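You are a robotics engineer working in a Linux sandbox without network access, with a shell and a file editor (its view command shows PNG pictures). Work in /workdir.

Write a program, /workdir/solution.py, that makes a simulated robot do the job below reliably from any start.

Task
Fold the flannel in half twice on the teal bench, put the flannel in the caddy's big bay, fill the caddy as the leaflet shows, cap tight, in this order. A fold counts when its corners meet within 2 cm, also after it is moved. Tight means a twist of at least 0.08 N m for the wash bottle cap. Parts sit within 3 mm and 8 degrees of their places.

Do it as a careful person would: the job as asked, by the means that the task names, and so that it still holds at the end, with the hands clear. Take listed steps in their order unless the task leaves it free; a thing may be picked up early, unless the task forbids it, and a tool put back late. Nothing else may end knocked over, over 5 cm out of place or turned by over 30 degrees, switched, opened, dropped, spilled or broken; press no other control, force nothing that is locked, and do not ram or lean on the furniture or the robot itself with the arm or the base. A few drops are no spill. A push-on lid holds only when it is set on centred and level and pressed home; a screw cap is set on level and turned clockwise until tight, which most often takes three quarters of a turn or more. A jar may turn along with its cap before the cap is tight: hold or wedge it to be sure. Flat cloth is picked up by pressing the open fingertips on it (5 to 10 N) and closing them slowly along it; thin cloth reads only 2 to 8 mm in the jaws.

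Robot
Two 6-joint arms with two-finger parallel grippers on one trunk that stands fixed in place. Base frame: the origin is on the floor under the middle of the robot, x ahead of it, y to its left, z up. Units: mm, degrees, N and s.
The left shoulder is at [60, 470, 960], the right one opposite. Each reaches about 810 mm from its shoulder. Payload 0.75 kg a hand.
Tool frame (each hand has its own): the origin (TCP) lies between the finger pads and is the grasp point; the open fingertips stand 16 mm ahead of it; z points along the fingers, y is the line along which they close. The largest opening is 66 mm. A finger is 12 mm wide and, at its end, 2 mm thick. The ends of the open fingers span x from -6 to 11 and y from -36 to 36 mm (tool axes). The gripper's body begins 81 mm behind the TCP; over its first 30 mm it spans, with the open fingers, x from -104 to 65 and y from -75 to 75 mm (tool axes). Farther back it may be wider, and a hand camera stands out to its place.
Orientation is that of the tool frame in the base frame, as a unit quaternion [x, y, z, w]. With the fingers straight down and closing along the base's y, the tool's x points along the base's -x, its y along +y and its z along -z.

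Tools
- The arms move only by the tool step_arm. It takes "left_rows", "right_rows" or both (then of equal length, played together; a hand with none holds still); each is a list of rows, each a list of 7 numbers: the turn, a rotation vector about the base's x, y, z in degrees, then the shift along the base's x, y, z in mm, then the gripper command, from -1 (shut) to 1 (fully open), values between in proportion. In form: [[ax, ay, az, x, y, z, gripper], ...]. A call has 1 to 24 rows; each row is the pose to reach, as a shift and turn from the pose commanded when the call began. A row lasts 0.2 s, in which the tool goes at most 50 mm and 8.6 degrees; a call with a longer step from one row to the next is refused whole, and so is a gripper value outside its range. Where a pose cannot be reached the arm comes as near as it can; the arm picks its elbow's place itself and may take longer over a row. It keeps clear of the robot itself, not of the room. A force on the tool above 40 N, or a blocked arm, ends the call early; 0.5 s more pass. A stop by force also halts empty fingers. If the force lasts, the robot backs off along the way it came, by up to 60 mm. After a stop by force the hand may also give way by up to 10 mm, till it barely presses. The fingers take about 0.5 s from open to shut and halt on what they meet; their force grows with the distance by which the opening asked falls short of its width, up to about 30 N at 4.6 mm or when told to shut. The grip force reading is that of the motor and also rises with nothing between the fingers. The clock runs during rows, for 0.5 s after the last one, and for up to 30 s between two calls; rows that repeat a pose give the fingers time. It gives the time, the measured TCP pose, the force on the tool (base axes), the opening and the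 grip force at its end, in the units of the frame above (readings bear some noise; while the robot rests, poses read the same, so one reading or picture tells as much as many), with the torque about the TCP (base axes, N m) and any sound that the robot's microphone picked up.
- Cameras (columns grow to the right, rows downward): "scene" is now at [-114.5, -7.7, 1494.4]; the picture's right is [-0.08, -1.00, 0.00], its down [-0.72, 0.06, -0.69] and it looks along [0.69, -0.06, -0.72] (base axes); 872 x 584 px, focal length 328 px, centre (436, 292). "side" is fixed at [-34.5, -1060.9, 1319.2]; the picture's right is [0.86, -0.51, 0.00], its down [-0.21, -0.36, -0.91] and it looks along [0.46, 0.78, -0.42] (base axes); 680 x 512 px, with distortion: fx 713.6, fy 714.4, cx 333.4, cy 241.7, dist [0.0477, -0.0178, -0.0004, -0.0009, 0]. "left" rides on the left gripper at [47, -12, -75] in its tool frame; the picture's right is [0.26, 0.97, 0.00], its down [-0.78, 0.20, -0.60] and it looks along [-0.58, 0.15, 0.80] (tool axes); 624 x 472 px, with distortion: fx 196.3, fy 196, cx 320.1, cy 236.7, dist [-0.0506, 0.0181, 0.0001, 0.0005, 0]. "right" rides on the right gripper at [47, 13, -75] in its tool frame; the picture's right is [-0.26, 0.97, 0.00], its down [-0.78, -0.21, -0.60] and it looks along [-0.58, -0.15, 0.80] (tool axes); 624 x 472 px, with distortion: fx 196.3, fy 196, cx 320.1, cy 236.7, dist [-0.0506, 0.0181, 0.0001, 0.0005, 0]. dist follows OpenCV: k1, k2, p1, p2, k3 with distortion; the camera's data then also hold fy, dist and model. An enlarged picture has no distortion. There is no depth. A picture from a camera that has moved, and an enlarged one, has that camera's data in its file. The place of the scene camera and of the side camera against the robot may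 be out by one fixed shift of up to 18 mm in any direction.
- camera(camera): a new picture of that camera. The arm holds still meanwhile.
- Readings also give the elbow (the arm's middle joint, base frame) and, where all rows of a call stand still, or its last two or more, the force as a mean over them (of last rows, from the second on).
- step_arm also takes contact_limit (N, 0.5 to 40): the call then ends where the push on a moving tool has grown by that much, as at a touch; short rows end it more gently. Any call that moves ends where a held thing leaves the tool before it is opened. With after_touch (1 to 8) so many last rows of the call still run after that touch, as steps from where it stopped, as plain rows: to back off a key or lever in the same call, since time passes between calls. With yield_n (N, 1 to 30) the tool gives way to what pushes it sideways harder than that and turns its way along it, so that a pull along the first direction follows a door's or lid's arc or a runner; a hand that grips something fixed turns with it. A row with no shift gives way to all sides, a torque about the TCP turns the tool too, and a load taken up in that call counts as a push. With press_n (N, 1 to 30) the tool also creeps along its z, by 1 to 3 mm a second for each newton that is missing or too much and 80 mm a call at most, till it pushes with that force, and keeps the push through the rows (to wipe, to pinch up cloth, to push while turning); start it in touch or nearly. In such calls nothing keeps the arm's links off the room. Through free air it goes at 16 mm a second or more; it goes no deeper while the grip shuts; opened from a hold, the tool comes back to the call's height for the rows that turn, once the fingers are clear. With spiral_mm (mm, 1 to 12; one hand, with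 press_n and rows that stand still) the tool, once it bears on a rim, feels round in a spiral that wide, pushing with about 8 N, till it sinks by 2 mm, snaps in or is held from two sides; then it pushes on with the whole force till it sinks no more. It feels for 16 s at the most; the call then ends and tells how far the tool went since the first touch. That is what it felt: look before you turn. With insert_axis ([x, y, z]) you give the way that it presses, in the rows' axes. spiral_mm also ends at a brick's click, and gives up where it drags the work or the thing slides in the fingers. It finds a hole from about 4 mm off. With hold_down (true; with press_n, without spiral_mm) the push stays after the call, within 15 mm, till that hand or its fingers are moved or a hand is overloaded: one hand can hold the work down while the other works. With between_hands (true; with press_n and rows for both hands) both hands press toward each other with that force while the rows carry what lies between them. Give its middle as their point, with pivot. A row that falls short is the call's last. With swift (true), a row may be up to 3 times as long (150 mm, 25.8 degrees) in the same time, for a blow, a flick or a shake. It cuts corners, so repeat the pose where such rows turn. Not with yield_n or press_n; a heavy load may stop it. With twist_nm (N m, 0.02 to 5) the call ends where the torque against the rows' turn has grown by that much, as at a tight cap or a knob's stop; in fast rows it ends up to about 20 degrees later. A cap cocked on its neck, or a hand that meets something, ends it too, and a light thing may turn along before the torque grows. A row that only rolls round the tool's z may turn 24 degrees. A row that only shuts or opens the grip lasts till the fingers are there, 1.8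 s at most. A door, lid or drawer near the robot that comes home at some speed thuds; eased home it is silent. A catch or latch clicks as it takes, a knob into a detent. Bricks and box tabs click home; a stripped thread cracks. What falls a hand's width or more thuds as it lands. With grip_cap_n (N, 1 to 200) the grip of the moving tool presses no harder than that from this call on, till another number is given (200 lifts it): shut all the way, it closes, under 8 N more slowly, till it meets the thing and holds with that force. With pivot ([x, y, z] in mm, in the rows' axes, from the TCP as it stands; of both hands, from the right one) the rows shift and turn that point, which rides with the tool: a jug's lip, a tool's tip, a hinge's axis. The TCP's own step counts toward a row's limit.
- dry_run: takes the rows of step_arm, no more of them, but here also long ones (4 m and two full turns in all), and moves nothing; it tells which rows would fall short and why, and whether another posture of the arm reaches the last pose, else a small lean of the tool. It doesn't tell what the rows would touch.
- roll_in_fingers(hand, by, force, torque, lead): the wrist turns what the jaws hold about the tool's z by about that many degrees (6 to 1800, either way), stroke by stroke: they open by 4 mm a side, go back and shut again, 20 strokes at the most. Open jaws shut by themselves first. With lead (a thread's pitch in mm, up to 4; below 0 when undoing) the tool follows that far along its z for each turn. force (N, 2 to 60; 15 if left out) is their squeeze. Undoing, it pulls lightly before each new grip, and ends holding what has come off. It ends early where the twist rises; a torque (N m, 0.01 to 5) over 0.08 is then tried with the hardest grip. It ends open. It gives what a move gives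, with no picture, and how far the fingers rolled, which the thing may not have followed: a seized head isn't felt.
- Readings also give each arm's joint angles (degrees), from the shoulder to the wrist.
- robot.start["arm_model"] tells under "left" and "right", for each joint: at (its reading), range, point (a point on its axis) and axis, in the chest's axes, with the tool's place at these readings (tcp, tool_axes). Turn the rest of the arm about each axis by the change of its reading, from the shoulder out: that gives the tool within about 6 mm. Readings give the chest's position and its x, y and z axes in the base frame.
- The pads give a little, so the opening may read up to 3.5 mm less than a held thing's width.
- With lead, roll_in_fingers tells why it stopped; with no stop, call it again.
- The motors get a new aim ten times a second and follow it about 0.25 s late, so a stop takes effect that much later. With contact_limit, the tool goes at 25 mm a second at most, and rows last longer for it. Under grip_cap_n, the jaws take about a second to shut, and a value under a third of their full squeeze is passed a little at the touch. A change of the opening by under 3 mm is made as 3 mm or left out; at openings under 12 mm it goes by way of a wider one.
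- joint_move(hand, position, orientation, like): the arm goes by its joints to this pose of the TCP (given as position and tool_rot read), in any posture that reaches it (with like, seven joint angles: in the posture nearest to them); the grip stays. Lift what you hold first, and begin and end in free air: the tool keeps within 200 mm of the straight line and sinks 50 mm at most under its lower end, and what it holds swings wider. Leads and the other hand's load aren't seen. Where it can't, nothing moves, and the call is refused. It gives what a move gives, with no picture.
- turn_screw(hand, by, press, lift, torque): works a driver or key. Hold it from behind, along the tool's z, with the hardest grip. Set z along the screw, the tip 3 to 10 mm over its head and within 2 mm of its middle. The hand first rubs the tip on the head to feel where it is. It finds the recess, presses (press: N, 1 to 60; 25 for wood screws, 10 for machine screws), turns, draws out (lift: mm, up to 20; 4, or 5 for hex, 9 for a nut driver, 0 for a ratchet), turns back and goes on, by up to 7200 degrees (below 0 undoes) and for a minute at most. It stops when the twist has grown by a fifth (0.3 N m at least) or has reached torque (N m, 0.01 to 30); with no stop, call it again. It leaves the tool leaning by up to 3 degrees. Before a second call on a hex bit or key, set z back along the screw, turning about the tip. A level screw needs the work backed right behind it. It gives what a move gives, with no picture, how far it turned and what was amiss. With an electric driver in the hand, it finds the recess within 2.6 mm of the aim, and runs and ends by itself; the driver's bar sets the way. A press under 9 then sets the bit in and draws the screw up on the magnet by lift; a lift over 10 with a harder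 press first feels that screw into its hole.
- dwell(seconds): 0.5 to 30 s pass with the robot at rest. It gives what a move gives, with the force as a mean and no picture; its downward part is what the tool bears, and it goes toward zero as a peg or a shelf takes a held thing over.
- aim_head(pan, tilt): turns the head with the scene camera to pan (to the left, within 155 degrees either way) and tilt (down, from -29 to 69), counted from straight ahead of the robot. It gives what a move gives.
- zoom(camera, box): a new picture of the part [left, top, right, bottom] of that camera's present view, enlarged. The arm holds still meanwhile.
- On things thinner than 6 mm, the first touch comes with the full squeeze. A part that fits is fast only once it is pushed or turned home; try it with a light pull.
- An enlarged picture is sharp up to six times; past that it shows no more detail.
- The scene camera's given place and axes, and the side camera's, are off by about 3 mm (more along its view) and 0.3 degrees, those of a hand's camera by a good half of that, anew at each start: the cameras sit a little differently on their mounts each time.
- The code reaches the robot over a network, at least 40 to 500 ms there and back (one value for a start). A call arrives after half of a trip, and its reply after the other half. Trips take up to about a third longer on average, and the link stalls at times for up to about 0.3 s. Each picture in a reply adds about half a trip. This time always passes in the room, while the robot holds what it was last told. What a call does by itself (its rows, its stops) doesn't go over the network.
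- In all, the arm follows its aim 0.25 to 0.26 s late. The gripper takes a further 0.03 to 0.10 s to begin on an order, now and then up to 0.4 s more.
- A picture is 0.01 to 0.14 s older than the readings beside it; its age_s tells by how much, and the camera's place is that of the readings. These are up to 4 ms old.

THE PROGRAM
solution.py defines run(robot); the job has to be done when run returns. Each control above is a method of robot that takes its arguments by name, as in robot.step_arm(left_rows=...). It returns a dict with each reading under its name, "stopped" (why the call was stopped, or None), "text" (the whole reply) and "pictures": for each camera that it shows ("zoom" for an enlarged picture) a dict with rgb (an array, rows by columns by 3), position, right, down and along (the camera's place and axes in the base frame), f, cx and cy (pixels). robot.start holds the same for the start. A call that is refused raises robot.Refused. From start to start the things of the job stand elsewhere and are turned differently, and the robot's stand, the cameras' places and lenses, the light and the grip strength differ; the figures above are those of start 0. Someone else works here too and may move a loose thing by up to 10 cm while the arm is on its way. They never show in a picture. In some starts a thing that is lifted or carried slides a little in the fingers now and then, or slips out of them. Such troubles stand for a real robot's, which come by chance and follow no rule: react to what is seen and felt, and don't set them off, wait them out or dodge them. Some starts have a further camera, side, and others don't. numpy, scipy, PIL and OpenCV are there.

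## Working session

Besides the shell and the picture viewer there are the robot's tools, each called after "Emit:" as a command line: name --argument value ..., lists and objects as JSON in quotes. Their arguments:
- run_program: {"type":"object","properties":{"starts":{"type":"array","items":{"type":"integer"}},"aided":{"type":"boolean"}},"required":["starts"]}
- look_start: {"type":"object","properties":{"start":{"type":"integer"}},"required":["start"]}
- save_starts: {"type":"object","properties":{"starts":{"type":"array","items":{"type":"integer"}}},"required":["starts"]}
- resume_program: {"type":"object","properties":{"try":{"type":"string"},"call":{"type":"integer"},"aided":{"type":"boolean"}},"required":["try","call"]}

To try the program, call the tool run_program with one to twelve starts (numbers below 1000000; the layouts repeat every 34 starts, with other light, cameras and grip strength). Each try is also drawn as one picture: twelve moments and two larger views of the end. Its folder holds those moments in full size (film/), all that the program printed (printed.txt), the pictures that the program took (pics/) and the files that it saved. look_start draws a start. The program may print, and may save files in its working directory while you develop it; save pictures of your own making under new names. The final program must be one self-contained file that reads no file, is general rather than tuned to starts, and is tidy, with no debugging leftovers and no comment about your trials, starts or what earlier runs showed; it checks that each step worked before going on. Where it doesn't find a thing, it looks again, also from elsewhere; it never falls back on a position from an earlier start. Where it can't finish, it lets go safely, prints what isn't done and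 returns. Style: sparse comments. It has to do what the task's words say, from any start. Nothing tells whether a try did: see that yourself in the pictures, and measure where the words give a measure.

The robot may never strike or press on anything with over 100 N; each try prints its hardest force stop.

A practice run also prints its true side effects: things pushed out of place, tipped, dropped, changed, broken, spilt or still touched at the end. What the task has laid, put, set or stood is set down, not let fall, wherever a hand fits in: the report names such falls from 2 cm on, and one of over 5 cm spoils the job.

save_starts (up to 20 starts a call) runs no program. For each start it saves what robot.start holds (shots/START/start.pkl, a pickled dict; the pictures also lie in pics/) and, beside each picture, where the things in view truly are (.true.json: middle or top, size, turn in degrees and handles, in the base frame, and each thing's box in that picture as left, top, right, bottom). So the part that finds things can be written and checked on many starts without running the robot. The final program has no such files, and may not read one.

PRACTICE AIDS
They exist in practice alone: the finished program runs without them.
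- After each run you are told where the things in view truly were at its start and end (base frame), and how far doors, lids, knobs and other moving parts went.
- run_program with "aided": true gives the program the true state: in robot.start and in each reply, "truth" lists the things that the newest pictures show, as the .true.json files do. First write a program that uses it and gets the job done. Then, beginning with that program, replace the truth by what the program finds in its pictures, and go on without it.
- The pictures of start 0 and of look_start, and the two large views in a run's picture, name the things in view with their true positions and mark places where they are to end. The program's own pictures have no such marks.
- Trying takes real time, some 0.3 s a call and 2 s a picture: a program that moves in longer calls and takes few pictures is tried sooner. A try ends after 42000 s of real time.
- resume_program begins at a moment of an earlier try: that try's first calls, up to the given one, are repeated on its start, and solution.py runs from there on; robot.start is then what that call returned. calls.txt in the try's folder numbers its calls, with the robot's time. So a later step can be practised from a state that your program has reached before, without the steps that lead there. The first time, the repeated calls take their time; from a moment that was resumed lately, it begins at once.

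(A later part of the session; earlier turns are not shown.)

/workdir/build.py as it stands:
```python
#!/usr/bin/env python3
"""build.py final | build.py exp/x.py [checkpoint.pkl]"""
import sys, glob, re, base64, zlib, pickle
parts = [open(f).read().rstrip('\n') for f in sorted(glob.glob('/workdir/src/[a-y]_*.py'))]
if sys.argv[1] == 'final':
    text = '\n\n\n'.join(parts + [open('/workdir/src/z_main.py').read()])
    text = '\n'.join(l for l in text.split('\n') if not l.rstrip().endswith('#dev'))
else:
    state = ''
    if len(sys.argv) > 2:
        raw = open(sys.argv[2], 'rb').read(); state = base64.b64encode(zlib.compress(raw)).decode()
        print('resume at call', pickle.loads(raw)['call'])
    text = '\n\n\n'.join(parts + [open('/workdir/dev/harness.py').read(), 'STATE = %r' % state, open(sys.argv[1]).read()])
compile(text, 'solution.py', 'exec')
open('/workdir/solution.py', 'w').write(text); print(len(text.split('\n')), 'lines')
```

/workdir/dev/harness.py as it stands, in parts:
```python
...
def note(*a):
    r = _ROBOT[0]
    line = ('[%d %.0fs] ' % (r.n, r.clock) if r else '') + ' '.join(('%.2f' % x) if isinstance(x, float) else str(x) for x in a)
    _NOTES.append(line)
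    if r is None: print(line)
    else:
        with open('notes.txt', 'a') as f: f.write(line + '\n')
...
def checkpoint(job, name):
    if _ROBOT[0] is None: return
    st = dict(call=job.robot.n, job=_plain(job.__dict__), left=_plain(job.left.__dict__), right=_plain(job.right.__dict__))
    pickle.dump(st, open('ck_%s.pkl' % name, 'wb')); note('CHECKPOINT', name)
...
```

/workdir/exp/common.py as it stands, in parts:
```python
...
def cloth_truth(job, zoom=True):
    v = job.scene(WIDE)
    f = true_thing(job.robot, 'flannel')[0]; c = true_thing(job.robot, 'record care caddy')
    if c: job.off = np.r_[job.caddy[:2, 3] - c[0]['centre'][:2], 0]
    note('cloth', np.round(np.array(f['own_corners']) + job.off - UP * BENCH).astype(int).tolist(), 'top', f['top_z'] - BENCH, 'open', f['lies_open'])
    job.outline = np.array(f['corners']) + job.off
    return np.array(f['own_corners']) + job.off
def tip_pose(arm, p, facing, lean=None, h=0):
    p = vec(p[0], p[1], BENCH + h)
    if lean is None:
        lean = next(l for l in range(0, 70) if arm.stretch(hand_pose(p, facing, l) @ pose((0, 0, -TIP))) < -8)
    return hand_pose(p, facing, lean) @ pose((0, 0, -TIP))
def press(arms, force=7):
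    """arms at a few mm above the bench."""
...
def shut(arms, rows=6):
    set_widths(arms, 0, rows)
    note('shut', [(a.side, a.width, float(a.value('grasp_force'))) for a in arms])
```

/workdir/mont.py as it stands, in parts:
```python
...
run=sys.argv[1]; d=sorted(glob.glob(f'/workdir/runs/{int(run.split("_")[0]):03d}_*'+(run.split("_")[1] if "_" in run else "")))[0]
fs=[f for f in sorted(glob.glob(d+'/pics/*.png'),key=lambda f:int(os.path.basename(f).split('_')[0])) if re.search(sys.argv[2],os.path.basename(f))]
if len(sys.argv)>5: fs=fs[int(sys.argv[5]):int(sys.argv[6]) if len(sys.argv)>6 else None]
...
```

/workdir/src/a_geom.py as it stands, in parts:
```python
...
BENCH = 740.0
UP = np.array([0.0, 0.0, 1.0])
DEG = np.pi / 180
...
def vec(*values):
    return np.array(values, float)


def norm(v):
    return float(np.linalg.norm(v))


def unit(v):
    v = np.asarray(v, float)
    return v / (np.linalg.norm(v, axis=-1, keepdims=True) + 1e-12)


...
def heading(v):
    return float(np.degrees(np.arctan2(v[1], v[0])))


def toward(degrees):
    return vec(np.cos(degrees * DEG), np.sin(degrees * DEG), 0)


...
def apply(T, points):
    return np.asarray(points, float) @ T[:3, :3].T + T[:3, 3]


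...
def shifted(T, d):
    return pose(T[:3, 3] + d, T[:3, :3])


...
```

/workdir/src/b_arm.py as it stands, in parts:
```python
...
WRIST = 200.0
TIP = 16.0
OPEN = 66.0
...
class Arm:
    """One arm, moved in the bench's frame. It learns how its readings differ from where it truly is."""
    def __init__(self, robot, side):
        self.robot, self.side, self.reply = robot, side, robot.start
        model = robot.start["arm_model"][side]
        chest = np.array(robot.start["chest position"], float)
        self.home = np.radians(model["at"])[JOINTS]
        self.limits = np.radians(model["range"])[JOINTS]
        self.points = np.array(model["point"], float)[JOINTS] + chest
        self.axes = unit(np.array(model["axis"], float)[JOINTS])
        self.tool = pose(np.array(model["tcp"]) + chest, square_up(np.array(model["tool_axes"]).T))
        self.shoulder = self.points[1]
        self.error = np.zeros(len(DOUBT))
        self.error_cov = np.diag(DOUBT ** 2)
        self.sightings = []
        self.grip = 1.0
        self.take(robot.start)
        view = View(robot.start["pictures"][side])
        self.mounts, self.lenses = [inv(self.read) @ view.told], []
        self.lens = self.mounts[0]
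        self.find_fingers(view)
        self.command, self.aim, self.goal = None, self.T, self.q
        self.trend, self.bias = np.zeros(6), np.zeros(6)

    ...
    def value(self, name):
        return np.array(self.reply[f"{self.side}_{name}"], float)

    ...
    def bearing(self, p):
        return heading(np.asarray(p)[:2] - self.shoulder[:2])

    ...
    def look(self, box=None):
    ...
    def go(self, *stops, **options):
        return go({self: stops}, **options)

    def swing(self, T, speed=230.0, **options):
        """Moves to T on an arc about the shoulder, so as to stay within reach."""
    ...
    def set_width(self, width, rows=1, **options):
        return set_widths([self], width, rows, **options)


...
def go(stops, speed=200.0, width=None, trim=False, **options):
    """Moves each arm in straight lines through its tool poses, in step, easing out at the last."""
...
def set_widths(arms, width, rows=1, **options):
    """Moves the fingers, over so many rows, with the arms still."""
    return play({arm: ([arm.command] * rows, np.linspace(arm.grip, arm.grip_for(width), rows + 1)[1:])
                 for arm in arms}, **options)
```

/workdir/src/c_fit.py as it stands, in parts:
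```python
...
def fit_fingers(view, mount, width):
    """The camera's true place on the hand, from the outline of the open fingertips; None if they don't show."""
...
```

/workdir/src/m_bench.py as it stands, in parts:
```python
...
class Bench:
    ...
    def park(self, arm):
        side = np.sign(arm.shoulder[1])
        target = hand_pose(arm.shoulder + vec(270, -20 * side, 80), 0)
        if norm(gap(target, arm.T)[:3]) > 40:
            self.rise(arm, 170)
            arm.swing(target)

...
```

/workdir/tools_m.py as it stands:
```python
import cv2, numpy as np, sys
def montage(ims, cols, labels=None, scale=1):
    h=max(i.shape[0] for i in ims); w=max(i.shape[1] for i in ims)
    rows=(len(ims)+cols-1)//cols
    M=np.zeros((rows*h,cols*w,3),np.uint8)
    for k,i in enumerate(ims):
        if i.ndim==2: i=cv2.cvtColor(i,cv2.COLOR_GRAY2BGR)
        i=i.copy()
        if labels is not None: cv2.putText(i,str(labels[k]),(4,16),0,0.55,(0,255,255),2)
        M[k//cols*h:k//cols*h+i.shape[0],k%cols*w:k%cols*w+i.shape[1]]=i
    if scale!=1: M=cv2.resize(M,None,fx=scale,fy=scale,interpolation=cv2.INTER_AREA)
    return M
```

View /workdir/tmp/a.png

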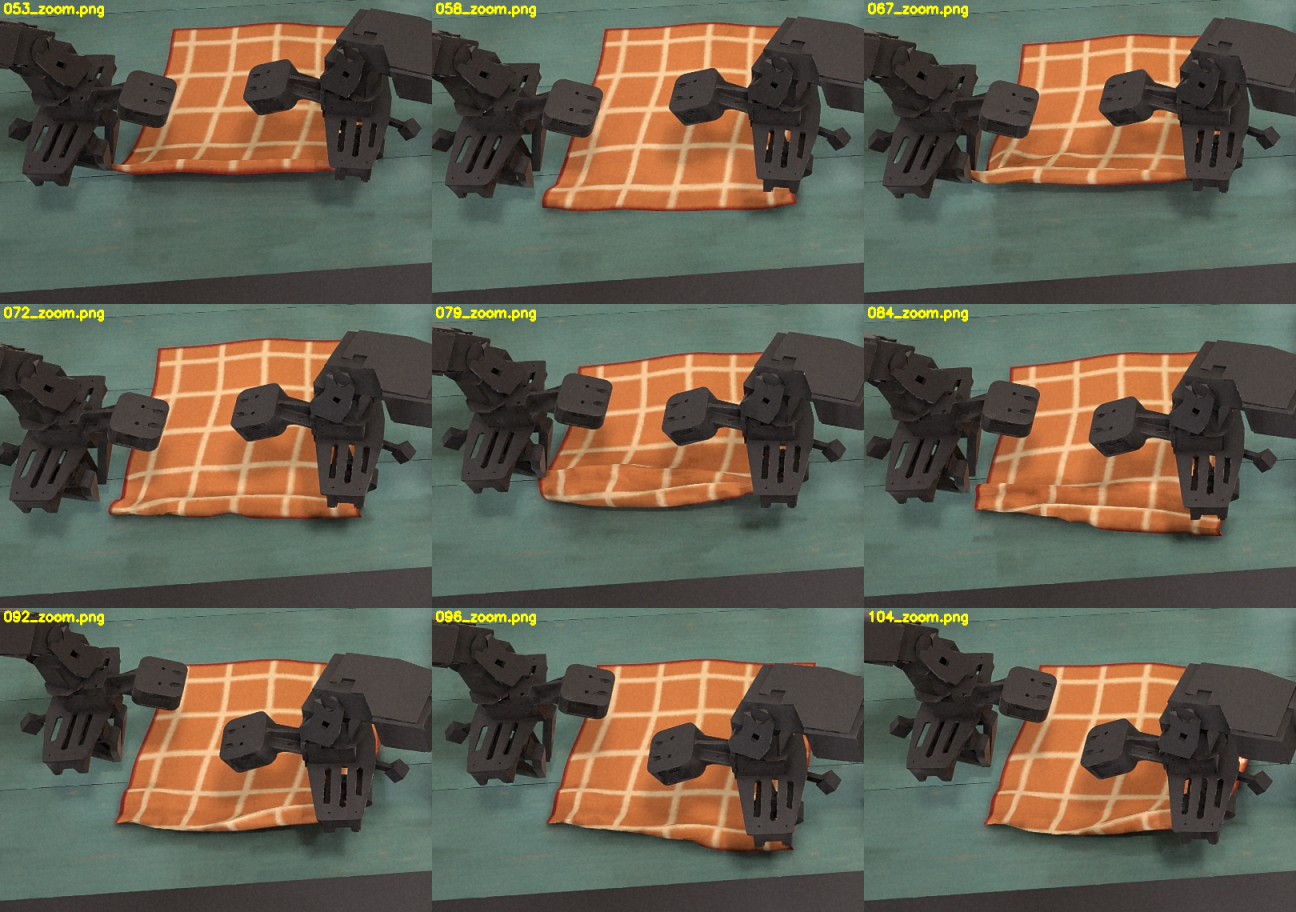

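```bash
cd /workdir && sed -i 's/^TIP = 16.0/TIP = 14.0/' src/b_arm.py && cat >> exp/common.py <<'E'
def tips(arm): return apply(arm.T, (0, 0, TIP)) - UP * BENCH
def both(job, pl, pr, yaw=0):
    return {job.left: tip_pose(job.left, pl, yaw - 90, h=pl[2]), job.right: tip_pose(job.right, pr, yaw + 90, h=pr[2])}
def tour(job, stops, **kw):
    P = [both(job, *s) for s in stops]
    r = go({a: [p[a] for p in P] for a in (job.left, job.right)}, **kw)
    note('tour', r, job.left.width, job.right.width, tips(job.left), tips(job.right)); return r
def at(p, h): return vec(p[0], p[1], h)
CLOSE = [200, 110, 440, 291]
E
cat > exp/c4.py <<'E'
exec(open('/workdir/exp/common.py').read())
def experiment(job):
    L, R = job.left, job.right
    W, out, side, force, rows = 36, 5, 9, 4, 3
    A, D, C, B = cloth_truth(job)
    u = unit((B + C - A - D) * vec(1, 1, 0)); v = np.cross(UP, u); yaw = heading(u)
    c = W / 2 - out; pl, pr = A + u * c - v * side, D + u * c + v * side; span = norm(pl - pr)
    T = both(job, at(pl, 50), at(pr, 50), yaw)
    L.swing(T[L], width=W); R.swing(T[R], width=W)
    tour(job, [(at(pl, 6), at(pr, 6), yaw)], speed=80)
    press([L, R], force); shut([L, R], rows)
    tour(job, [(at(pl, 35), at(pr, 35), yaw)], speed=60)
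    cx, cy = job.caddy[:2, 3]; xc = max(cx - 175, 245); yr = cy + 140
    tour(job, [(vec(xc + 30, yr + span, 90), vec(xc + 30, yr, 90), 0), (vec(xc - 20, yr + span, 115), vec(xc - 20, yr, 115), 0)], speed=100)
    A, D, C, B = cloth_truth(job); job.robot.camera(camera='side')
    u = unit(np.cross(B - C, UP) * vec(1, 1, 0)); v = np.cross(UP, u); yaw = heading(u); m = (B + C) / 2
    def stop(back, h): return (at(m - u * back + v * span / 2, h), at(m - u * back - v * span / 2, h), yaw)
    tour(job, [stop(130, 110), stop(80, 70)], speed=80)
    A, D, C, B = cloth_truth(job); job.robot.camera(camera='side')
    u = unit(np.cross(B - C, UP) * vec(1, 1, 0)); v = np.cross(UP, u); yaw = heading(u); m = (B + C) / 2
    tour(job, [stop(45, 35), stop(28, 10)], speed=60)
    cloth_truth(job); L.look(CLOSE); R.look(CLOSE)
    job.fold = (m, u, v, yaw, span)
    checkpoint(job, 'over')
    for w in (12, 22, 34):
        set_widths([L, R], w); L.look(CLOSE); R.look(CLOSE)
    cloth_truth(job)
    tour(job, [stop(-20, 10)], speed=60, width=50); L.look(CLOSE); R.look(CLOSE)
    tour(job, [stop(-20, 80)], speed=100)
    job.park(R); job.park(L); cloth_truth(job)
    checkpoint(job, 'fold1')
E
./build.py exp/c4.py runs/016_start9/ck_cal.pkl; cat > show.py <<'E'
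#!/usr/bin/env python3
"""show.py RUN [cols width first last] : notes + montage of all pictures of a run (wide scene zooms are cropped)"""
import sys,glob,cv2,os,re
from tools_m import montage
a=sys.argv[1].split('_'); d=sorted(glob.glob(f'/workdir/runs/{int(a[0]):03d}_*'+('start'+a[1] if len(a)>1 else '')))[0]
if os.environ.get('Q')!='1': print(re.sub(r'(?m)^\[(\d+) \d+s\] ',r'\1 ',open(d+'/notes.txt').read()))
cols=int(sys.argv[2]) if len(sys.argv)>2 else 4; w=int(sys.argv[3]) if len(sys.argv)>3 else 360
fs=sorted(glob.glob(d+'/pics/*.png'),key=lambda f:int(os.path.basename(f).split('_')[0])); fs=[f for f in fs if not os.path.basename(f).startswith('000')]
if len(sys.argv)>4: fs=[fs[i] for i in eval('list(range(len(fs)))[%s]'%sys.argv[4])] if ':' in sys.argv[4] else [fs[int(i)] for i in sys.argv[4].split(',')]
ims=[cv2.resize(cv2.imread(f),(w,int(w*.72)),interpolation=cv2.INTER_AREA) for f in fs]
if ims: cv2.imwrite('/workdir/tmp/a.png',montage(ims,cols,[os.path.basename(f)[:-4] for f in fs],1.0))
print(len(fs),'pictures')
E
chmod +x show.py
```

```text
resume at call 31
920 lines
```

Emit:
resume_program --try "016_start9" --call 31 --aided true

```text
start 9: the program ran to its end; ended at 118 s after 37 calls; force stops 0; side effects: none; picture: runs/018_start9/film.png
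truly, at the start (base frame, mm): flannel middle [475.0, 216.0, 741.0], its own corners [[327.0, 381.0, 741.0], [310.0, 80.0, 741.0], [613.0, 57.0, 741.0], [630.0, 358.0, 743.0]], 100% lying open; teal bench top [570.0, 30.0, 740.0], turned -90.0 degrees; caddy's big bay top [501.0, -120.0, 748.0], turned -90.0 degrees; velvet record brush middle [295.0, -314.0, 758.0], turned -89.0 degrees; record wash bottle middle [475.0, -273.0, 780.0], turned -32.0 degrees; record weight middle [428.0, -413.0, 758.0], turned -83.0 degrees; spindle adapter middle [529.0, -392.0, 749.0], turned 111.0 degrees; spindle adapter middle [599.0, -304.0, 749.0], turned 91.0 degrees; stylus brush middle [384.0, -315.0, 760.0], turned -133.0 degrees; wash bottle cap middle [245.0, -268.0, 749.0], turned -85.0 degrees; brush stand middle [545.0, -285.0, 749.0], turned 180.0 degrees; record care caddy middle [435.0, -120.0, 761.0], turned -90.0 degrees
truly, at the end (base frame, mm): flannel middle [385.0, 156.0, 743.0], its own corners [[467.0, 305.0, 746.0], [447.0, 12.0, 757.0], [451.0, 6.0, 741.0], [452.0, 309.0, 742.0]], 53% lying open; teal bench top [570.0, 30.0, 740.0], turned -90.0 degrees; caddy's big bay top [501.0, -120.0, 748.0], turned -90.0 degrees; velvet record brush middle [295.0, -314.0, 758.0], turned -89.0 degrees; record wash bottle middle [475.0, -273.0, 780.0], turned -32.0 degrees; record weight middle [428.0, -413.0, 758.0], turned -83.0 degrees; spindle adapter middle [529.0, -392.0, 749.0], turned 111.0 degrees; spindle adapter middle [599.0, -304.0, 749.0], turned 91.0 degrees; stylus brush middle [384.0, -315.0, 760.0], turned -133.0 degrees; wash bottle cap middle [245.0, -268.0, 749.0], turned -85.0 degrees; brush stand middle [545.0, -285.0, 749.0], turned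 180.0 degrees; record care caddy middle [435.0, -120.0, 761.0], turned -90.0 degrees
```

```bash
cd /workdir && ./show.py 18 5 330
```

```text
32 cloth [[325, 374, 1], [308, 73, 1], [611, 50, 1], [628, 351, 3]] top 4.00 open 1.00
35 tour None 36.00 36.00 [339.76 363.53   6.12] [322.75  79.35   3.65]
36 press [('left', '-0.7 1.1 0.7 f 1.4'), ('right', '-2.0 4.4 2.0 f 2.8')]
37 press [('left', '-0.9 1.1 0.2 f 4.1'), ('right', '-2.2 4.4 0.2 f 3.4')]
38 shut [('left', 3.4, 4.4), ('right', 2.7, 4.1)]
39 tour None 2.90 2.70 [338.08 363.14  34.6 ] [321.56  81.51  35.47]
40 tour None 2.90 2.70 [239.66 295.45 115.83] [238.96  13.21 115.79]
41 cloth [[239, 308, 124], [238, 6, 120], [452, 0, 1], [450, 302, 3]] top 134.00 open 0.76
43 tour None 2.90 2.70 [369.54 290.49  69.77] [368.13   8.69  67.82]
44 cloth [[369, 302, 78], [367, 2, 71], [452, 0, 1], [449, 302, 2]] top 85.00 open 0.52
46 tour None 2.90 2.70 [421.38 291.7    9.73] [421.23   9.97   5.3 ]
47 cloth [[421, 303, 18], [421, 4, 8], [449, -1, 1], [449, 302, 2]] top 23.00 open 0.52
49 CHECKPOINT over
59 cloth [[434, 292, 38], [429, 10, 25], [449, -1, 1], [450, 302, 3]] top 38.00 open 0.52
60 tour None 49.90 49.70 [467.38 294.11   8.93] [473.45   7.88   8.  ]
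63 tour None 49.90 49.70 [468.21 292.66  79.64] [470.7    9.35  78.91]
68 cloth [[465, 298, 6], [445, 5, 17], [449, -1, 1], [450, 302, 2]] top 19.00 open 0.53
68 CHECKPOINT fold1
68 END wall 149.53 cpu 1.03

18 pictures
```

View /workdir/tmp/a.png

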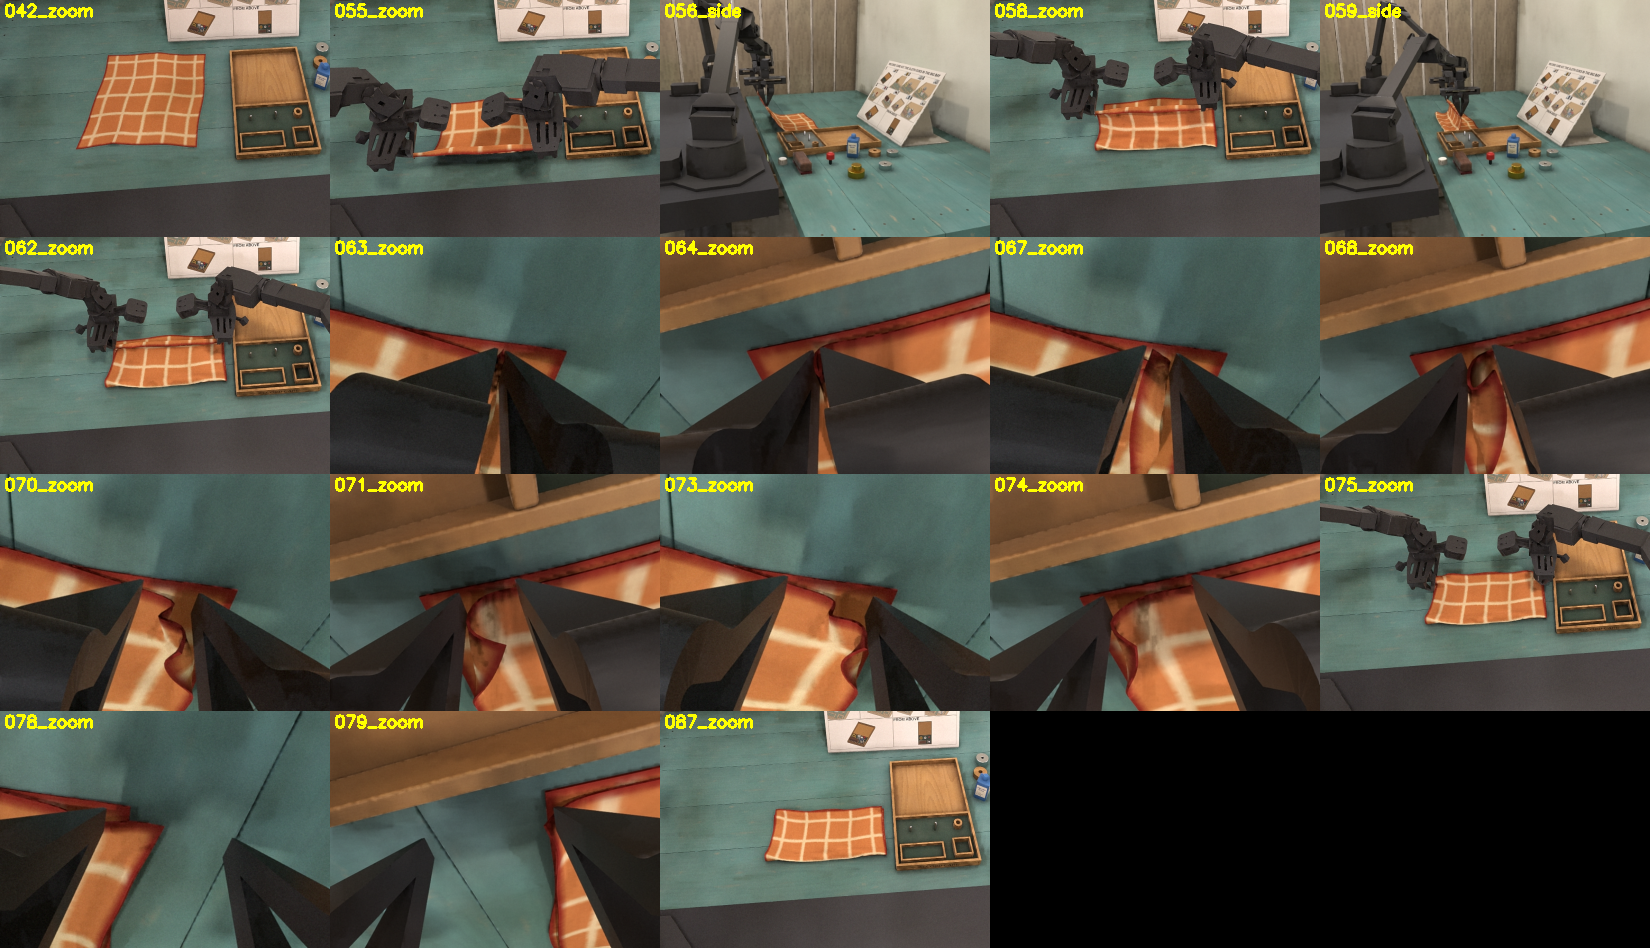

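```bash
cd /workdir && python3 - <<'E'
import cv2,numpy as np
from tools_m import montage
d='runs/018_start9/pics/'
a=cv2.imread(d+'087_zoom.png')[200:420,250:640]
cv2.imwrite('tmp/a.png',montage([cv2.resize(a,None,fx=2.2,fy=2.2,interpolation=cv2.INTER_CUBIC),cv2.imread(d+'079_zoom.png')],2,['',''],1.0))
E
```

```text
(no output)
```

View /workdir/tmp/a.png

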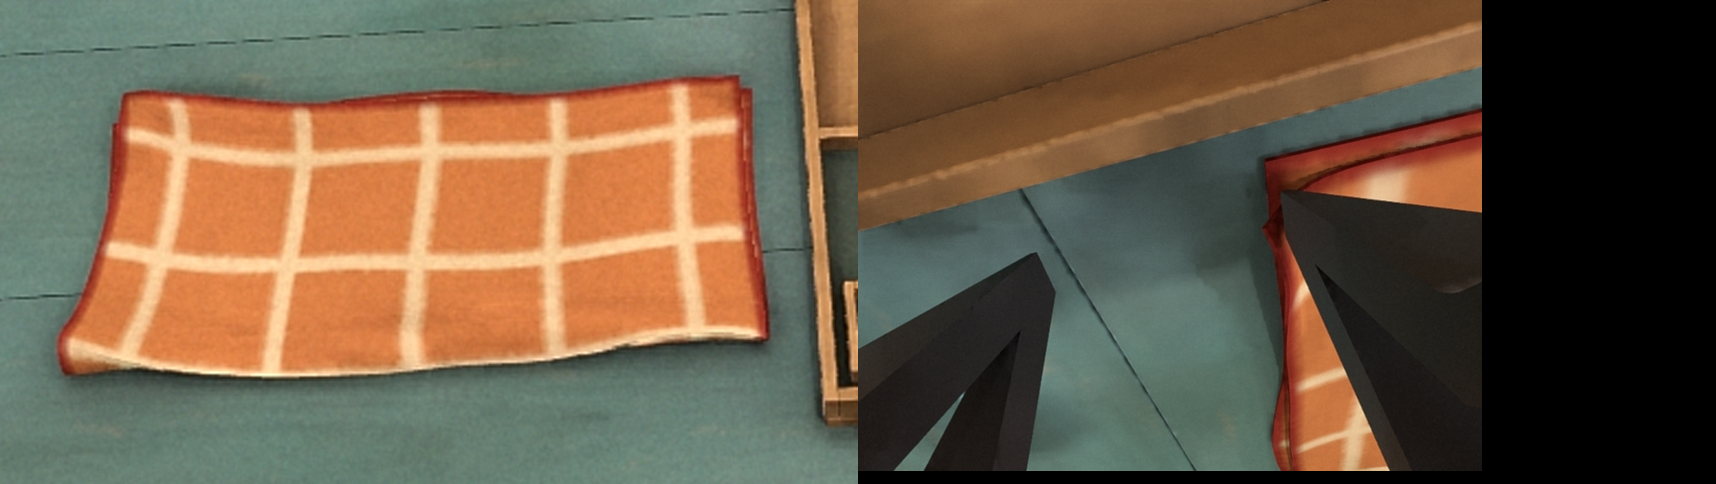

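```bash
cd /workdir && cat > exp/c5.py <<'E'
exec(open('/workdir/exp/common.py').read())
def experiment(job):
    L, R = job.left, job.right
    W, out, force, rows = 40, 5, 6, 3
    A, D, C, B = cloth_truth(job)
    v = unit((B - C) * vec(1, 1, 0)); u = np.cross(v, UP); yaw = heading(u)
    src, dst = (A + B) / 2 - u * 70, (C + D) / 2 - u * 70
    def P(p, h): return tip_pose(L, p, yaw, h=h)
    p = src - v * (W / 2 - out)
    L.swing(P(p, 50), width=W); L.go(P(p, 8), speed=80); L.look(CLOSE)
    press([L], force); shut([L], rows); L.look(CLOSE)
    L.go(P(p - v * 8, 35), speed=60); note(L.width); L.look(); cloth_truth(job)
    L.go(P(p - v * 50, 85), P(p - v * 120, 112), speed=80); cloth_truth(job); job.robot.camera(camera='side')
    L.go(P(dst + v * 90, 80), speed=80); A, D, C, B = cloth_truth(job); dst = (C + D) / 2 - u * 70
    L.go(P(dst + v * 55, 40), P(dst + v * 38, 14), speed=60); cloth_truth(job)
    L.set_width(22); L.set_width(36); L.go(P(dst - v * 10, 14), speed=60, width=50); L.go(P(dst - v * 10, 80))
    job.park(L); cloth_truth(job)
    checkpoint(job, 'fold2')
E
./build.py exp/c5.py runs/018_start9/ck_fold1.pkl
```

```text
resume at call 68
907 lines
```

Emit:
resume_program --try "018_start9" --call 68 --aided true

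```text
start 9: the program ran to its end; ended at 167 s after 24 calls; force stops 0; side effects: none; picture: runs/019_start9/film.png
truly, at the start (base frame, mm): flannel middle [475.0, 216.0, 741.0], its own corners [[327.0, 381.0, 741.0], [310.0, 80.0, 741.0], [613.0, 57.0, 741.0], [630.0, 358.0, 743.0]], 100% lying open; teal bench top [570.0, 30.0, 740.0], turned -90.0 degrees; caddy's big bay top [501.0, -120.0, 748.0], turned -90.0 degrees; velvet record brush middle [295.0, -314.0, 758.0], turned -89.0 degrees; record wash bottle middle [475.0, -273.0, 780.0], turned -32.0 degrees; record weight middle [428.0, -413.0, 758.0], turned -83.0 degrees; spindle adapter middle [529.0, -392.0, 749.0], turned 111.0 degrees; spindle adapter middle [599.0, -304.0, 749.0], turned 91.0 degrees; stylus brush middle [384.0, -315.0, 760.0], turned -133.0 degrees; wash bottle cap middle [245.0, -268.0, 749.0], turned -85.0 degrees; brush stand middle [545.0, -285.0, 749.0], turned 180.0 degrees; record care caddy middle [435.0, -120.0, 761.0], turned -90.0 degrees
truly, at the end (base frame, mm): flannel middle [380.0, 93.0, 746.0], its own corners [[443.0, 4.0, 746.0], [454.0, 30.0, 753.0], [453.0, 25.0, 741.0], [421.0, 15.0, 745.0]], 27% lying open; teal bench top [570.0, 30.0, 740.0], turned -90.0 degrees; caddy's big bay top [501.0, -120.0, 748.0], turned -90.0 degrees; velvet record brush middle [295.0, -314.0, 758.0], turned -89.0 degrees; record wash bottle middle [475.0, -273.0, 780.0], turned -32.0 degrees; record weight middle [428.0, -413.0, 758.0], turned -83.0 degrees; spindle adapter middle [529.0, -392.0, 749.0], turned 111.0 degrees; spindle adapter middle [599.0, -304.0, 749.0], turned 91.0 degrees; stylus brush middle [384.0, -315.0, 760.0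], turned -133.0 degrees; wash bottle cap middle [245.0, -268.0, 749.0], turned -85.0 degrees; brush stand middle [545.0, -285.0, 749.0], turned 180.0 degrees; record care caddy middle [435.0, -120.0, 761.0], turned -90.0 degrees
```

```bash
cd /workdir && ./show.py 19 4 400 1:
```

```text
69 cloth [[465, 298, 6], [445, 5, 17], [449, -1, 1], [450, 302, 2]] top 19.00 open 0.53
73 press [('left', '-0.5 2.5 0.5 f 3.9')]
74 shut [('left', 4.1, 5.9)]
76 3.40
78 cloth [[450, 293, 71], [446, 23, 17], [451, 18, 1], [425, 294, 60]] top 71.00 open 0.48
80 cloth [[452, 172, 146], [446, 23, 17], [451, 18, 1], [427, 180, 135]] top 146.00 open 0.31
83 cloth [[443, 110, 106], [446, 23, 17], [451, 18, 1], [418, 108, 102]] top 108.00 open 0.26
85 cloth [[447, 68, 41], [449, 23, 15], [451, 18, 1], [422, 71, 38]] top 43.00 open 0.25
92 cloth [[441, -3, 6], [452, 23, 13], [451, 18, 1], [419, 8, 5]] top 25.00 open 0.27
92 CHECKPOINT fold2
92 END wall 127.75 cpu 0.84

10 pictures
```

View /workdir/tmp/a.png

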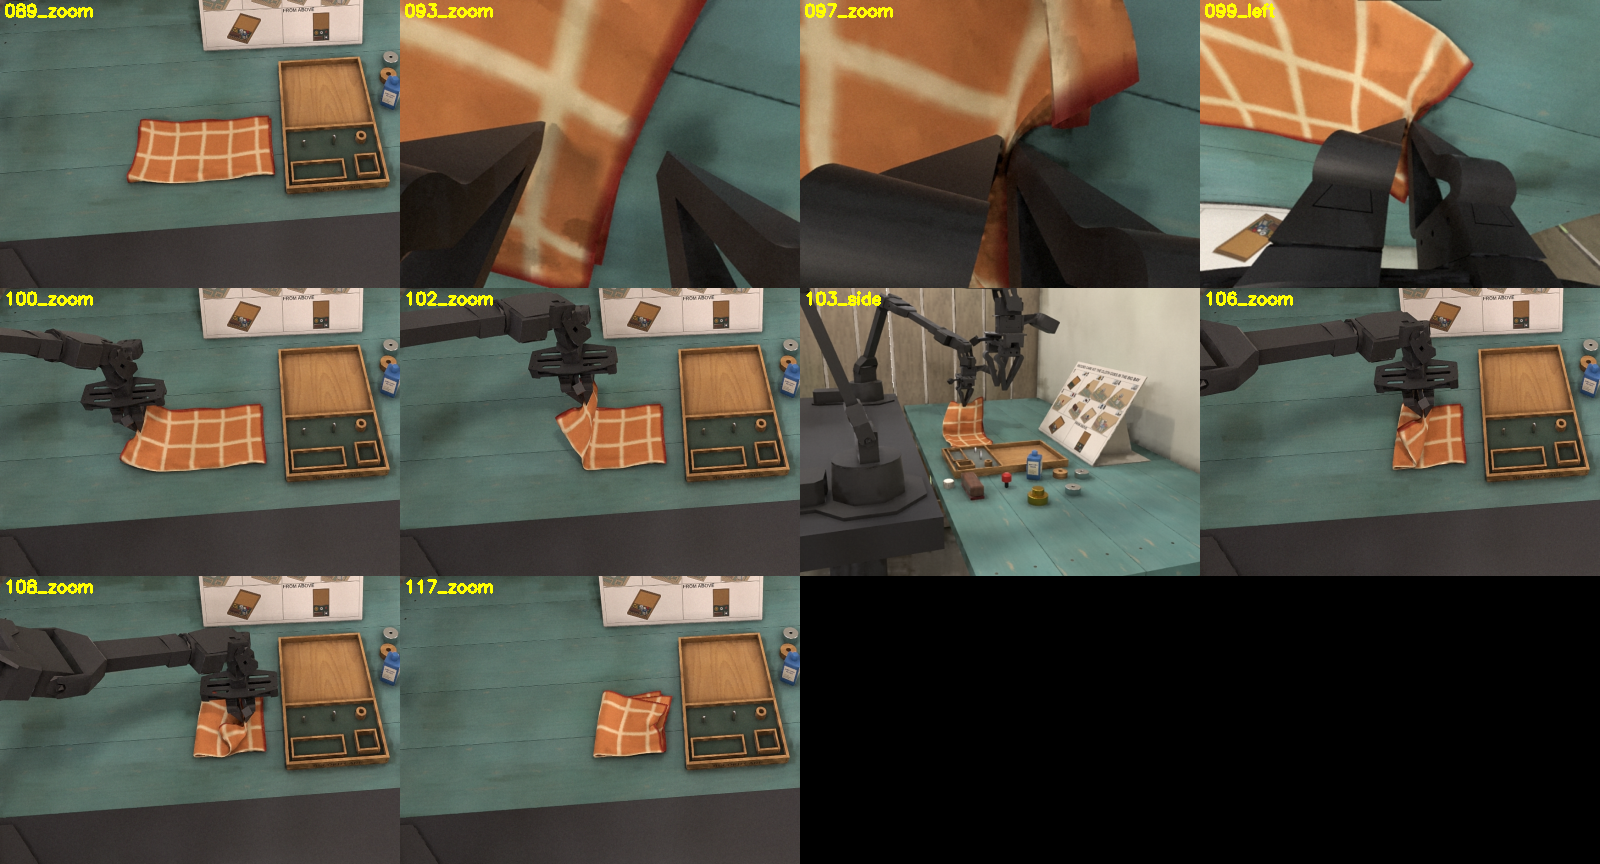

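```bash
cd /workdir && python3 - <<'E'
import cv2,numpy as np
from tools_m import montage
d='runs/019_start9/pics/'
f=lambda n,b:cv2.resize(cv2.imread(d+n)[b[1]:b[3],b[0]:b[2]],None,fx=2.2,fy=2.2,interpolation=cv2.INTER_CUBIC)
cv2.imwrite('tmp/a.png',montage([f('106_zoom.png',(400,170,640,410)),f('108_zoom.png',(400,170,640,410)),f('117_zoom.png',(400,170,640,410))],3,['','',''],1.0))
E
```

```text
(no output)
```

View /workdir/tmp/a.png

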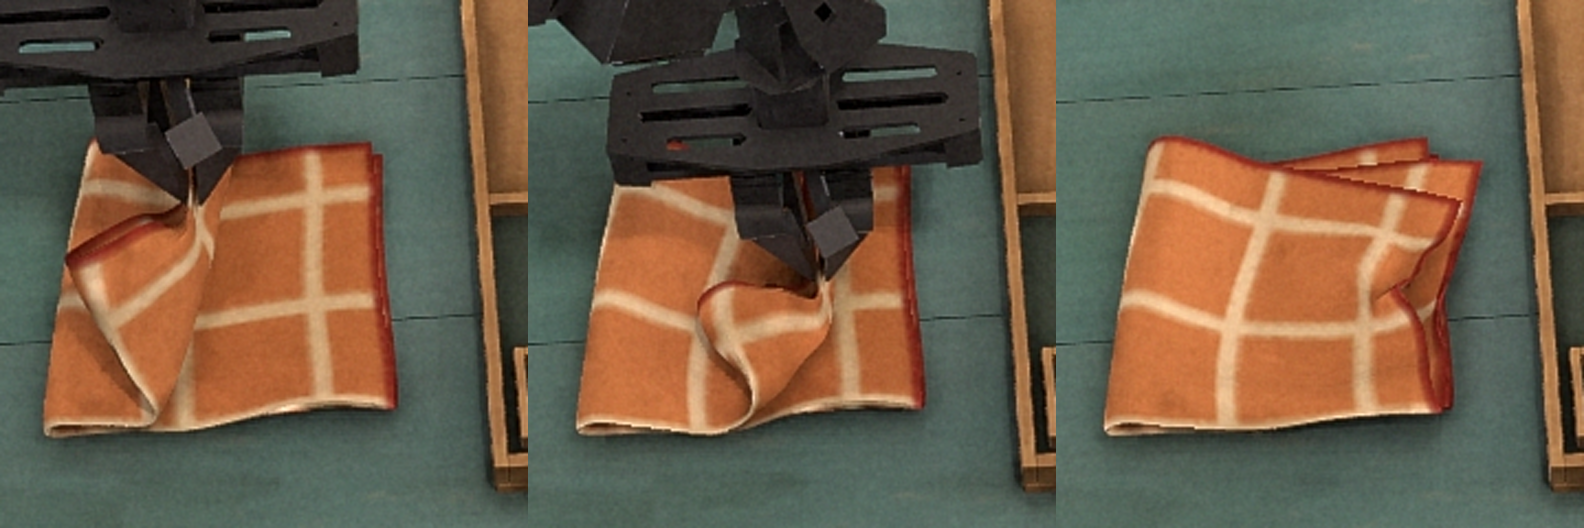

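```bash
cd /workdir && cat > exp/c6.py <<'E'
exec(open('/workdir/exp/common.py').read())
def experiment(job):
    L, R = job.left, job.right
    W, force, rows = 50, 6, 3
    A, D, C, B = cloth_truth(job)
    v = unit((B - C) * vec(1, 1, 0)); u = np.cross(v, UP); yaw = heading(u)
    p = (A + B + C + D) / 4 - u * 70
    def P(p, h): return tip_pose(L, p, yaw, h=h)
    L.swing(P(p, 50), width=W); L.go(P(p, 8), speed=80)
    press([L], force); shut([L], rows); L.look(CLOSE)
    L.go(P(p, 60), speed=60); note(L.width); cloth_truth(job)
    L.go(P(p, 160), speed=80); cloth_truth(job); job.robot.camera(camera='side')
    checkpoint(job, 'hang')
    L.go(P(p - v * 60, 160), P(p - v * 30, 110), speed=80); cloth_truth(job)
    L.go(P(p + v * 30, 50), P(p + v * 80, 8), speed=80); cloth_truth(job)
    L.set_width(22); L.go(P(p + v * 80, 80))
    job.park(L); cloth_truth(job)
    checkpoint(job, 'fold2')
E
./build.py exp/c6.py runs/018_start9/ck_fold1.pkl
```

```text
resume at call 68
907 lines
```

Emit:
resume_program --try "018_start9" --call 68 --aided true

```text
start 9: the program ran to its end; ended at 155 s after 20 calls; force stops 0; side effects: none; picture: runs/020_start9/film.png
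truly, at the start (base frame, mm): flannel middle [475.0, 216.0, 741.0], its own corners [[327.0, 381.0, 741.0], [310.0, 80.0, 741.0], [613.0, 57.0, 741.0], [630.0, 358.0, 743.0]], 100% lying open; teal bench top [570.0, 30.0, 740.0], turned -90.0 degrees; caddy's big bay top [501.0, -120.0, 748.0], turned -90.0 degrees; velvet record brush middle [295.0, -314.0, 758.0], turned -89.0 degrees; record wash bottle middle [475.0, -273.0, 780.0], turned -32.0 degrees; record weight middle [428.0, -413.0, 758.0], turned -83.0 degrees; spindle adapter middle [529.0, -392.0, 749.0], turned 111.0 degrees; spindle adapter middle [599.0, -304.0, 749.0], turned 91.0 degrees; stylus brush middle [384.0, -315.0, 760.0], turned -133.0 degrees; wash bottle cap middle [245.0, -268.0, 749.0], turned -85.0 degrees; brush stand middle [545.0, -285.0, 749.0], turned 180.0 degrees; record care caddy middle [435.0, -120.0, 761.0], turned -90.0 degrees
truly, at the end (base frame, mm): flannel middle [382.0, 175.0, 748.0], its own corners [[458.0, 115.0, 744.0], [446.0, 99.0, 756.0], [455.0, 94.0, 741.0], [410.0, 112.0, 741.0]], 28% lying open; teal bench top [570.0, 30.0, 740.0], turned -90.0 degrees; caddy's big bay top [501.0, -120.0, 748.0], turned -90.0 degrees; velvet record brush middle [295.0, -314.0, 758.0], turned -89.0 degrees; record wash bottle middle [475.0, -273.0, 780.0], turned -32.0 degrees; record weight middle [428.0, -413.0, 758.0], turned -83.0 degrees; spindle adapter middle [529.0, -392.0, 749.0], turned 111.0 degrees; spindle adapter middle [599.0, -304.0, 749.0], turned 91.0 degrees; stylus brush middle [384.0, -315.0, 760.0], turned -133.0 degrees; wash bottle cap middle [245.0, -268.0, 749.0], turned -85.0 degrees; brush stand middle [545.0, -285.0, 749.0], turned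 180.0 degrees; record care caddy middle [435.0, -120.0, 761.0], turned -90.0 degrees
```

```bash
cd /workdir && python3 - <<'E'
s=open('show.py').read()
s=s.replace("ims=[cv2.resize(cv2.imread(f),","def rd(f):\n    a=cv2.imread(f); c=os.environ.get('CROP')\n    if c and a.shape[1]>800: c=[int(x) for x in c.split(',')]; a=a[c[1]:c[3],c[0]:c[2]]\n    return a\nims=[cv2.resize(rd(f),")
open('show.py','w').write(s)
E
CROP=260,130,660,420 ./show.py 20 4 400 1:
```

```text
69 cloth [[465, 298, 6], [445, 5, 17], [449, -1, 1], [450, 302, 2]] top 19.00 open 0.53
72 press [('left', '-0.8 3.7 0.8 f 5.1')]
73 shut [('left', 8.5, 2.3)]
75 2.20
76 cloth [[464, 254, 4], [444, 45, 17], [452, 33, 1], [449, 261, 2]] top 76.00 open 0.41
78 cloth [[444, 181, 21], [436, 134, 28], [447, 164, 17], [413, 157, 6]] top 174.00 open 0.10
79 CHECKPOINT hang
81 cloth [[449, 132, 1], [441, 64, 12], [454, 76, 1], [413, 96, 1]] top 127.00 open 0.16
83 cloth [[456, 109, 4], [443, 93, 16], [452, 88, 1], [407, 105, 1]] top 33.00 open 0.27
88 cloth [[456, 108, 4], [444, 92, 16], [453, 87, 1], [408, 105, 1]] top 32.00 open 0.28
88 CHECKPOINT fold2
88 END wall 99.58 cpu 0.71

8 pictures
```

View /workdir/tmp/a.png

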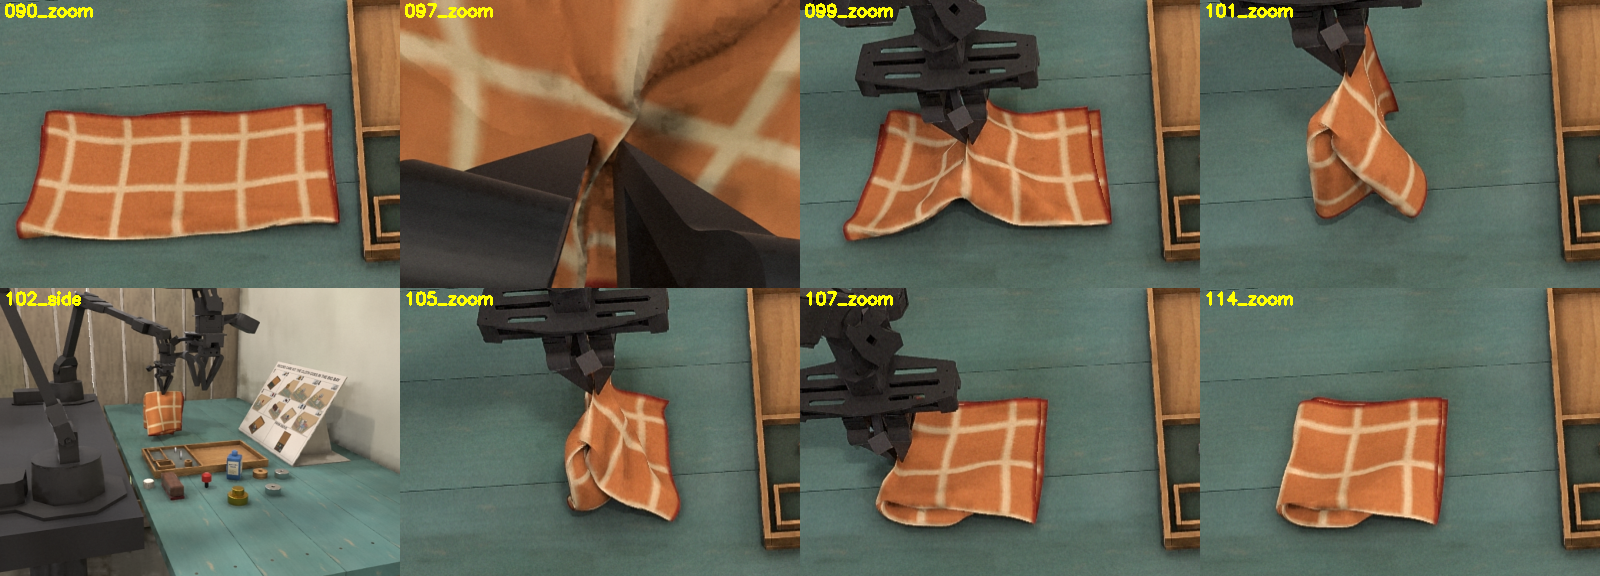

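```bash
cd /workdir
cat > exp/c7.py <<'E'
exec(open('/workdir/exp/common.py').read())
def experiment(job):
    L, R = job.left, job.right
    A, D, C, B = cloth_truth(job)
    v = unit((B - C) * vec(1, 1, 0)); u = np.cross(v, UP); th0 = heading(v)
    m0 = (A + B + C + D) / 4 - u * 72; cx, cy = job.caddy[:2, 3]; xn = max(cx - 185, 255); yw = cy + 103
    def P(arm, p, h): return tip_pose(arm, p, arm.bearing(p), h=h)
    def ends(m, th): return {L: m + toward(th) * 128, R: m - toward(th) * 128}
    E = ends(m0, th0)
    for a in (L, R): a.swing(P(a, E[a], 50), width=0)
    go({a: [P(a, E[a], 9)] for a in (L, R)}, speed=80)
    press([L, R], 4)
    h = {a: apply(a.aim, (0, 0, TIP))[2] - BENCH for a in (L, R)}
    def mid(th):
        c, s = np.cos(th * DEG), np.sin(th * DEG)
        return vec(xn + 152 * abs(c) + 75 * s, yw + 15 + 152 * s + 75 * abs(c), 0)
    ths = np.linspace(th0, 0, 13)[1:]
    W = [ends(mid(t) + (m0 - mid(th0)) * (t / th0) ** 2, t) for t in ths]
    for part in (W[:6], W[6:]):
        go({a: [P(a, w[a], h[a]) for w in part] for a in (L, R)}, speed=70)
        note(tips(L), tips(R), part[-1][L], part[-1][R], L.value('wrist_force'), R.value('wrist_force')); cloth_truth(job)
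    go({a: [shifted(a.aim, UP * 60)] for a in (L, R)})
    job.park(R); job.park(L); cloth_truth(job)
    checkpoint(job, 'turned')
E
./build.py exp/c7.py runs/018_start9/ck_fold1.pkl
```

```text
resume at call 68
913 lines
```

Emit:
resume_program --try "018_start9" --call 68 --aided true

```text
start 9: the program ran to its end; ended at 154 s after 16 calls; force stops 0; side effects: none; picture: runs/021_start9/film.png
truly, at the start (base frame, mm): flannel middle [475.0, 216.0, 741.0], its own corners [[327.0, 381.0, 741.0], [310.0, 80.0, 741.0], [613.0, 57.0, 741.0], [630.0, 358.0, 743.0]], 100% lying open; teal bench top [570.0, 30.0, 740.0], turned -90.0 degrees; caddy's big bay top [501.0, -120.0, 748.0], turned -90.0 degrees; velvet record brush middle [295.0, -314.0, 758.0], turned -89.0 degrees; record wash bottle middle [475.0, -273.0, 780.0], turned -32.0 degrees; record weight middle [428.0, -413.0, 758.0], turned -83.0 degrees; spindle adapter middle [529.0, -392.0, 749.0], turned 111.0 degrees; spindle adapter middle [599.0, -304.0, 749.0], turned 91.0 degrees; stylus brush middle [384.0, -315.0, 760.0], turned -133.0 degrees; wash bottle cap middle [245.0, -268.0, 749.0], turned -85.0 degrees; brush stand middle [545.0, -285.0, 749.0], turned 180.0 degrees; record care caddy middle [435.0, -120.0, 761.0], turned -90.0 degrees
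truly, at the end (base frame, mm): flannel middle [412.0, 67.0, 743.0], its own corners [[566.0, -2.0, 747.0], [274.0, -6.0, 757.0], [271.0, -12.0, 741.0], [566.0, 13.0, 742.0]], 50% lying open; teal bench top [570.0, 30.0, 740.0], turned -90.0 degrees; caddy's big bay top [501.0, -120.0, 748.0], turned -90.0 degrees; velvet record brush middle [295.0, -314.0, 758.0], turned -89.0 degrees; record wash bottle middle [475.0, -273.0, 780.0], turned -32.0 degrees; record weight middle [428.0, -413.0, 758.0], turned -83.0 degrees; spindle adapter middle [529.0, -392.0, 749.0], turned 111.0 degrees; spindle adapter middle [599.0, -304.0, 749.0], turned 91.0 degrees; stylus brush middle [384.0, -315.0, 760.0], turned -133.0 degrees; wash bottle cap middle [245.0, -268.0, 749.0], turned -85.0 degrees; brush stand middle [545.0, -285.0, 749.0], turned 180.0 degrees; record care caddy middle [435.0, -120.0, 761.0], turned -90.0 degrees
```

```bash
cd /workdir && CROP=210,70,710,430 ./show.py 21 3 500 1:
```

```text
69 cloth [[465, 298, 6], [445, 5, 17], [449, -1, 1], [450, 302, 2]] top 19.00 open 0.53
73 press [('left', '0.2 1.7 -0.2 f 6.4'), ('right', '-1.4 4.1 1.4 f 4.3')]
74 press [('left', '0.1 1.7 -0.1 f 6.3'), ('right', '-1.5 4.1 0.1 f 4.4')]
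75 [518.91 245.44   0.39] [344.19  60.72  -0.96] [518.79 243.77 186.62] [337.47  63.05 186.62] [-5.9  4.1  4.9] [ -3.9 -11.    4.6]
76 cloth [[592, 215, 7], [385, 0, 17], [386, -6, 1], [580, 226, 2]] top 32.00 open 0.50
77 [537.94  67.     1.82] [282.54  66.08  -1.8 ] [535.    65.99   0.  ] [279.    65.99   0.  ] [ 7.  -5.5 -1.8] [ 6.2 12.5 -1.7]
78 cloth [[564, -8, 9], [274, -13, 17], [271, -18, 1], [564, 8, 3]] top 31.00 open 0.48
84 cloth [[564, -9, 7], [272, -13, 17], [269, -19, 1], [564, 6, 2]] top 18.00 open 0.50
84 CHECKPOINT turned
84 END wall 77.54 cpu 0.87

4 pictures
```

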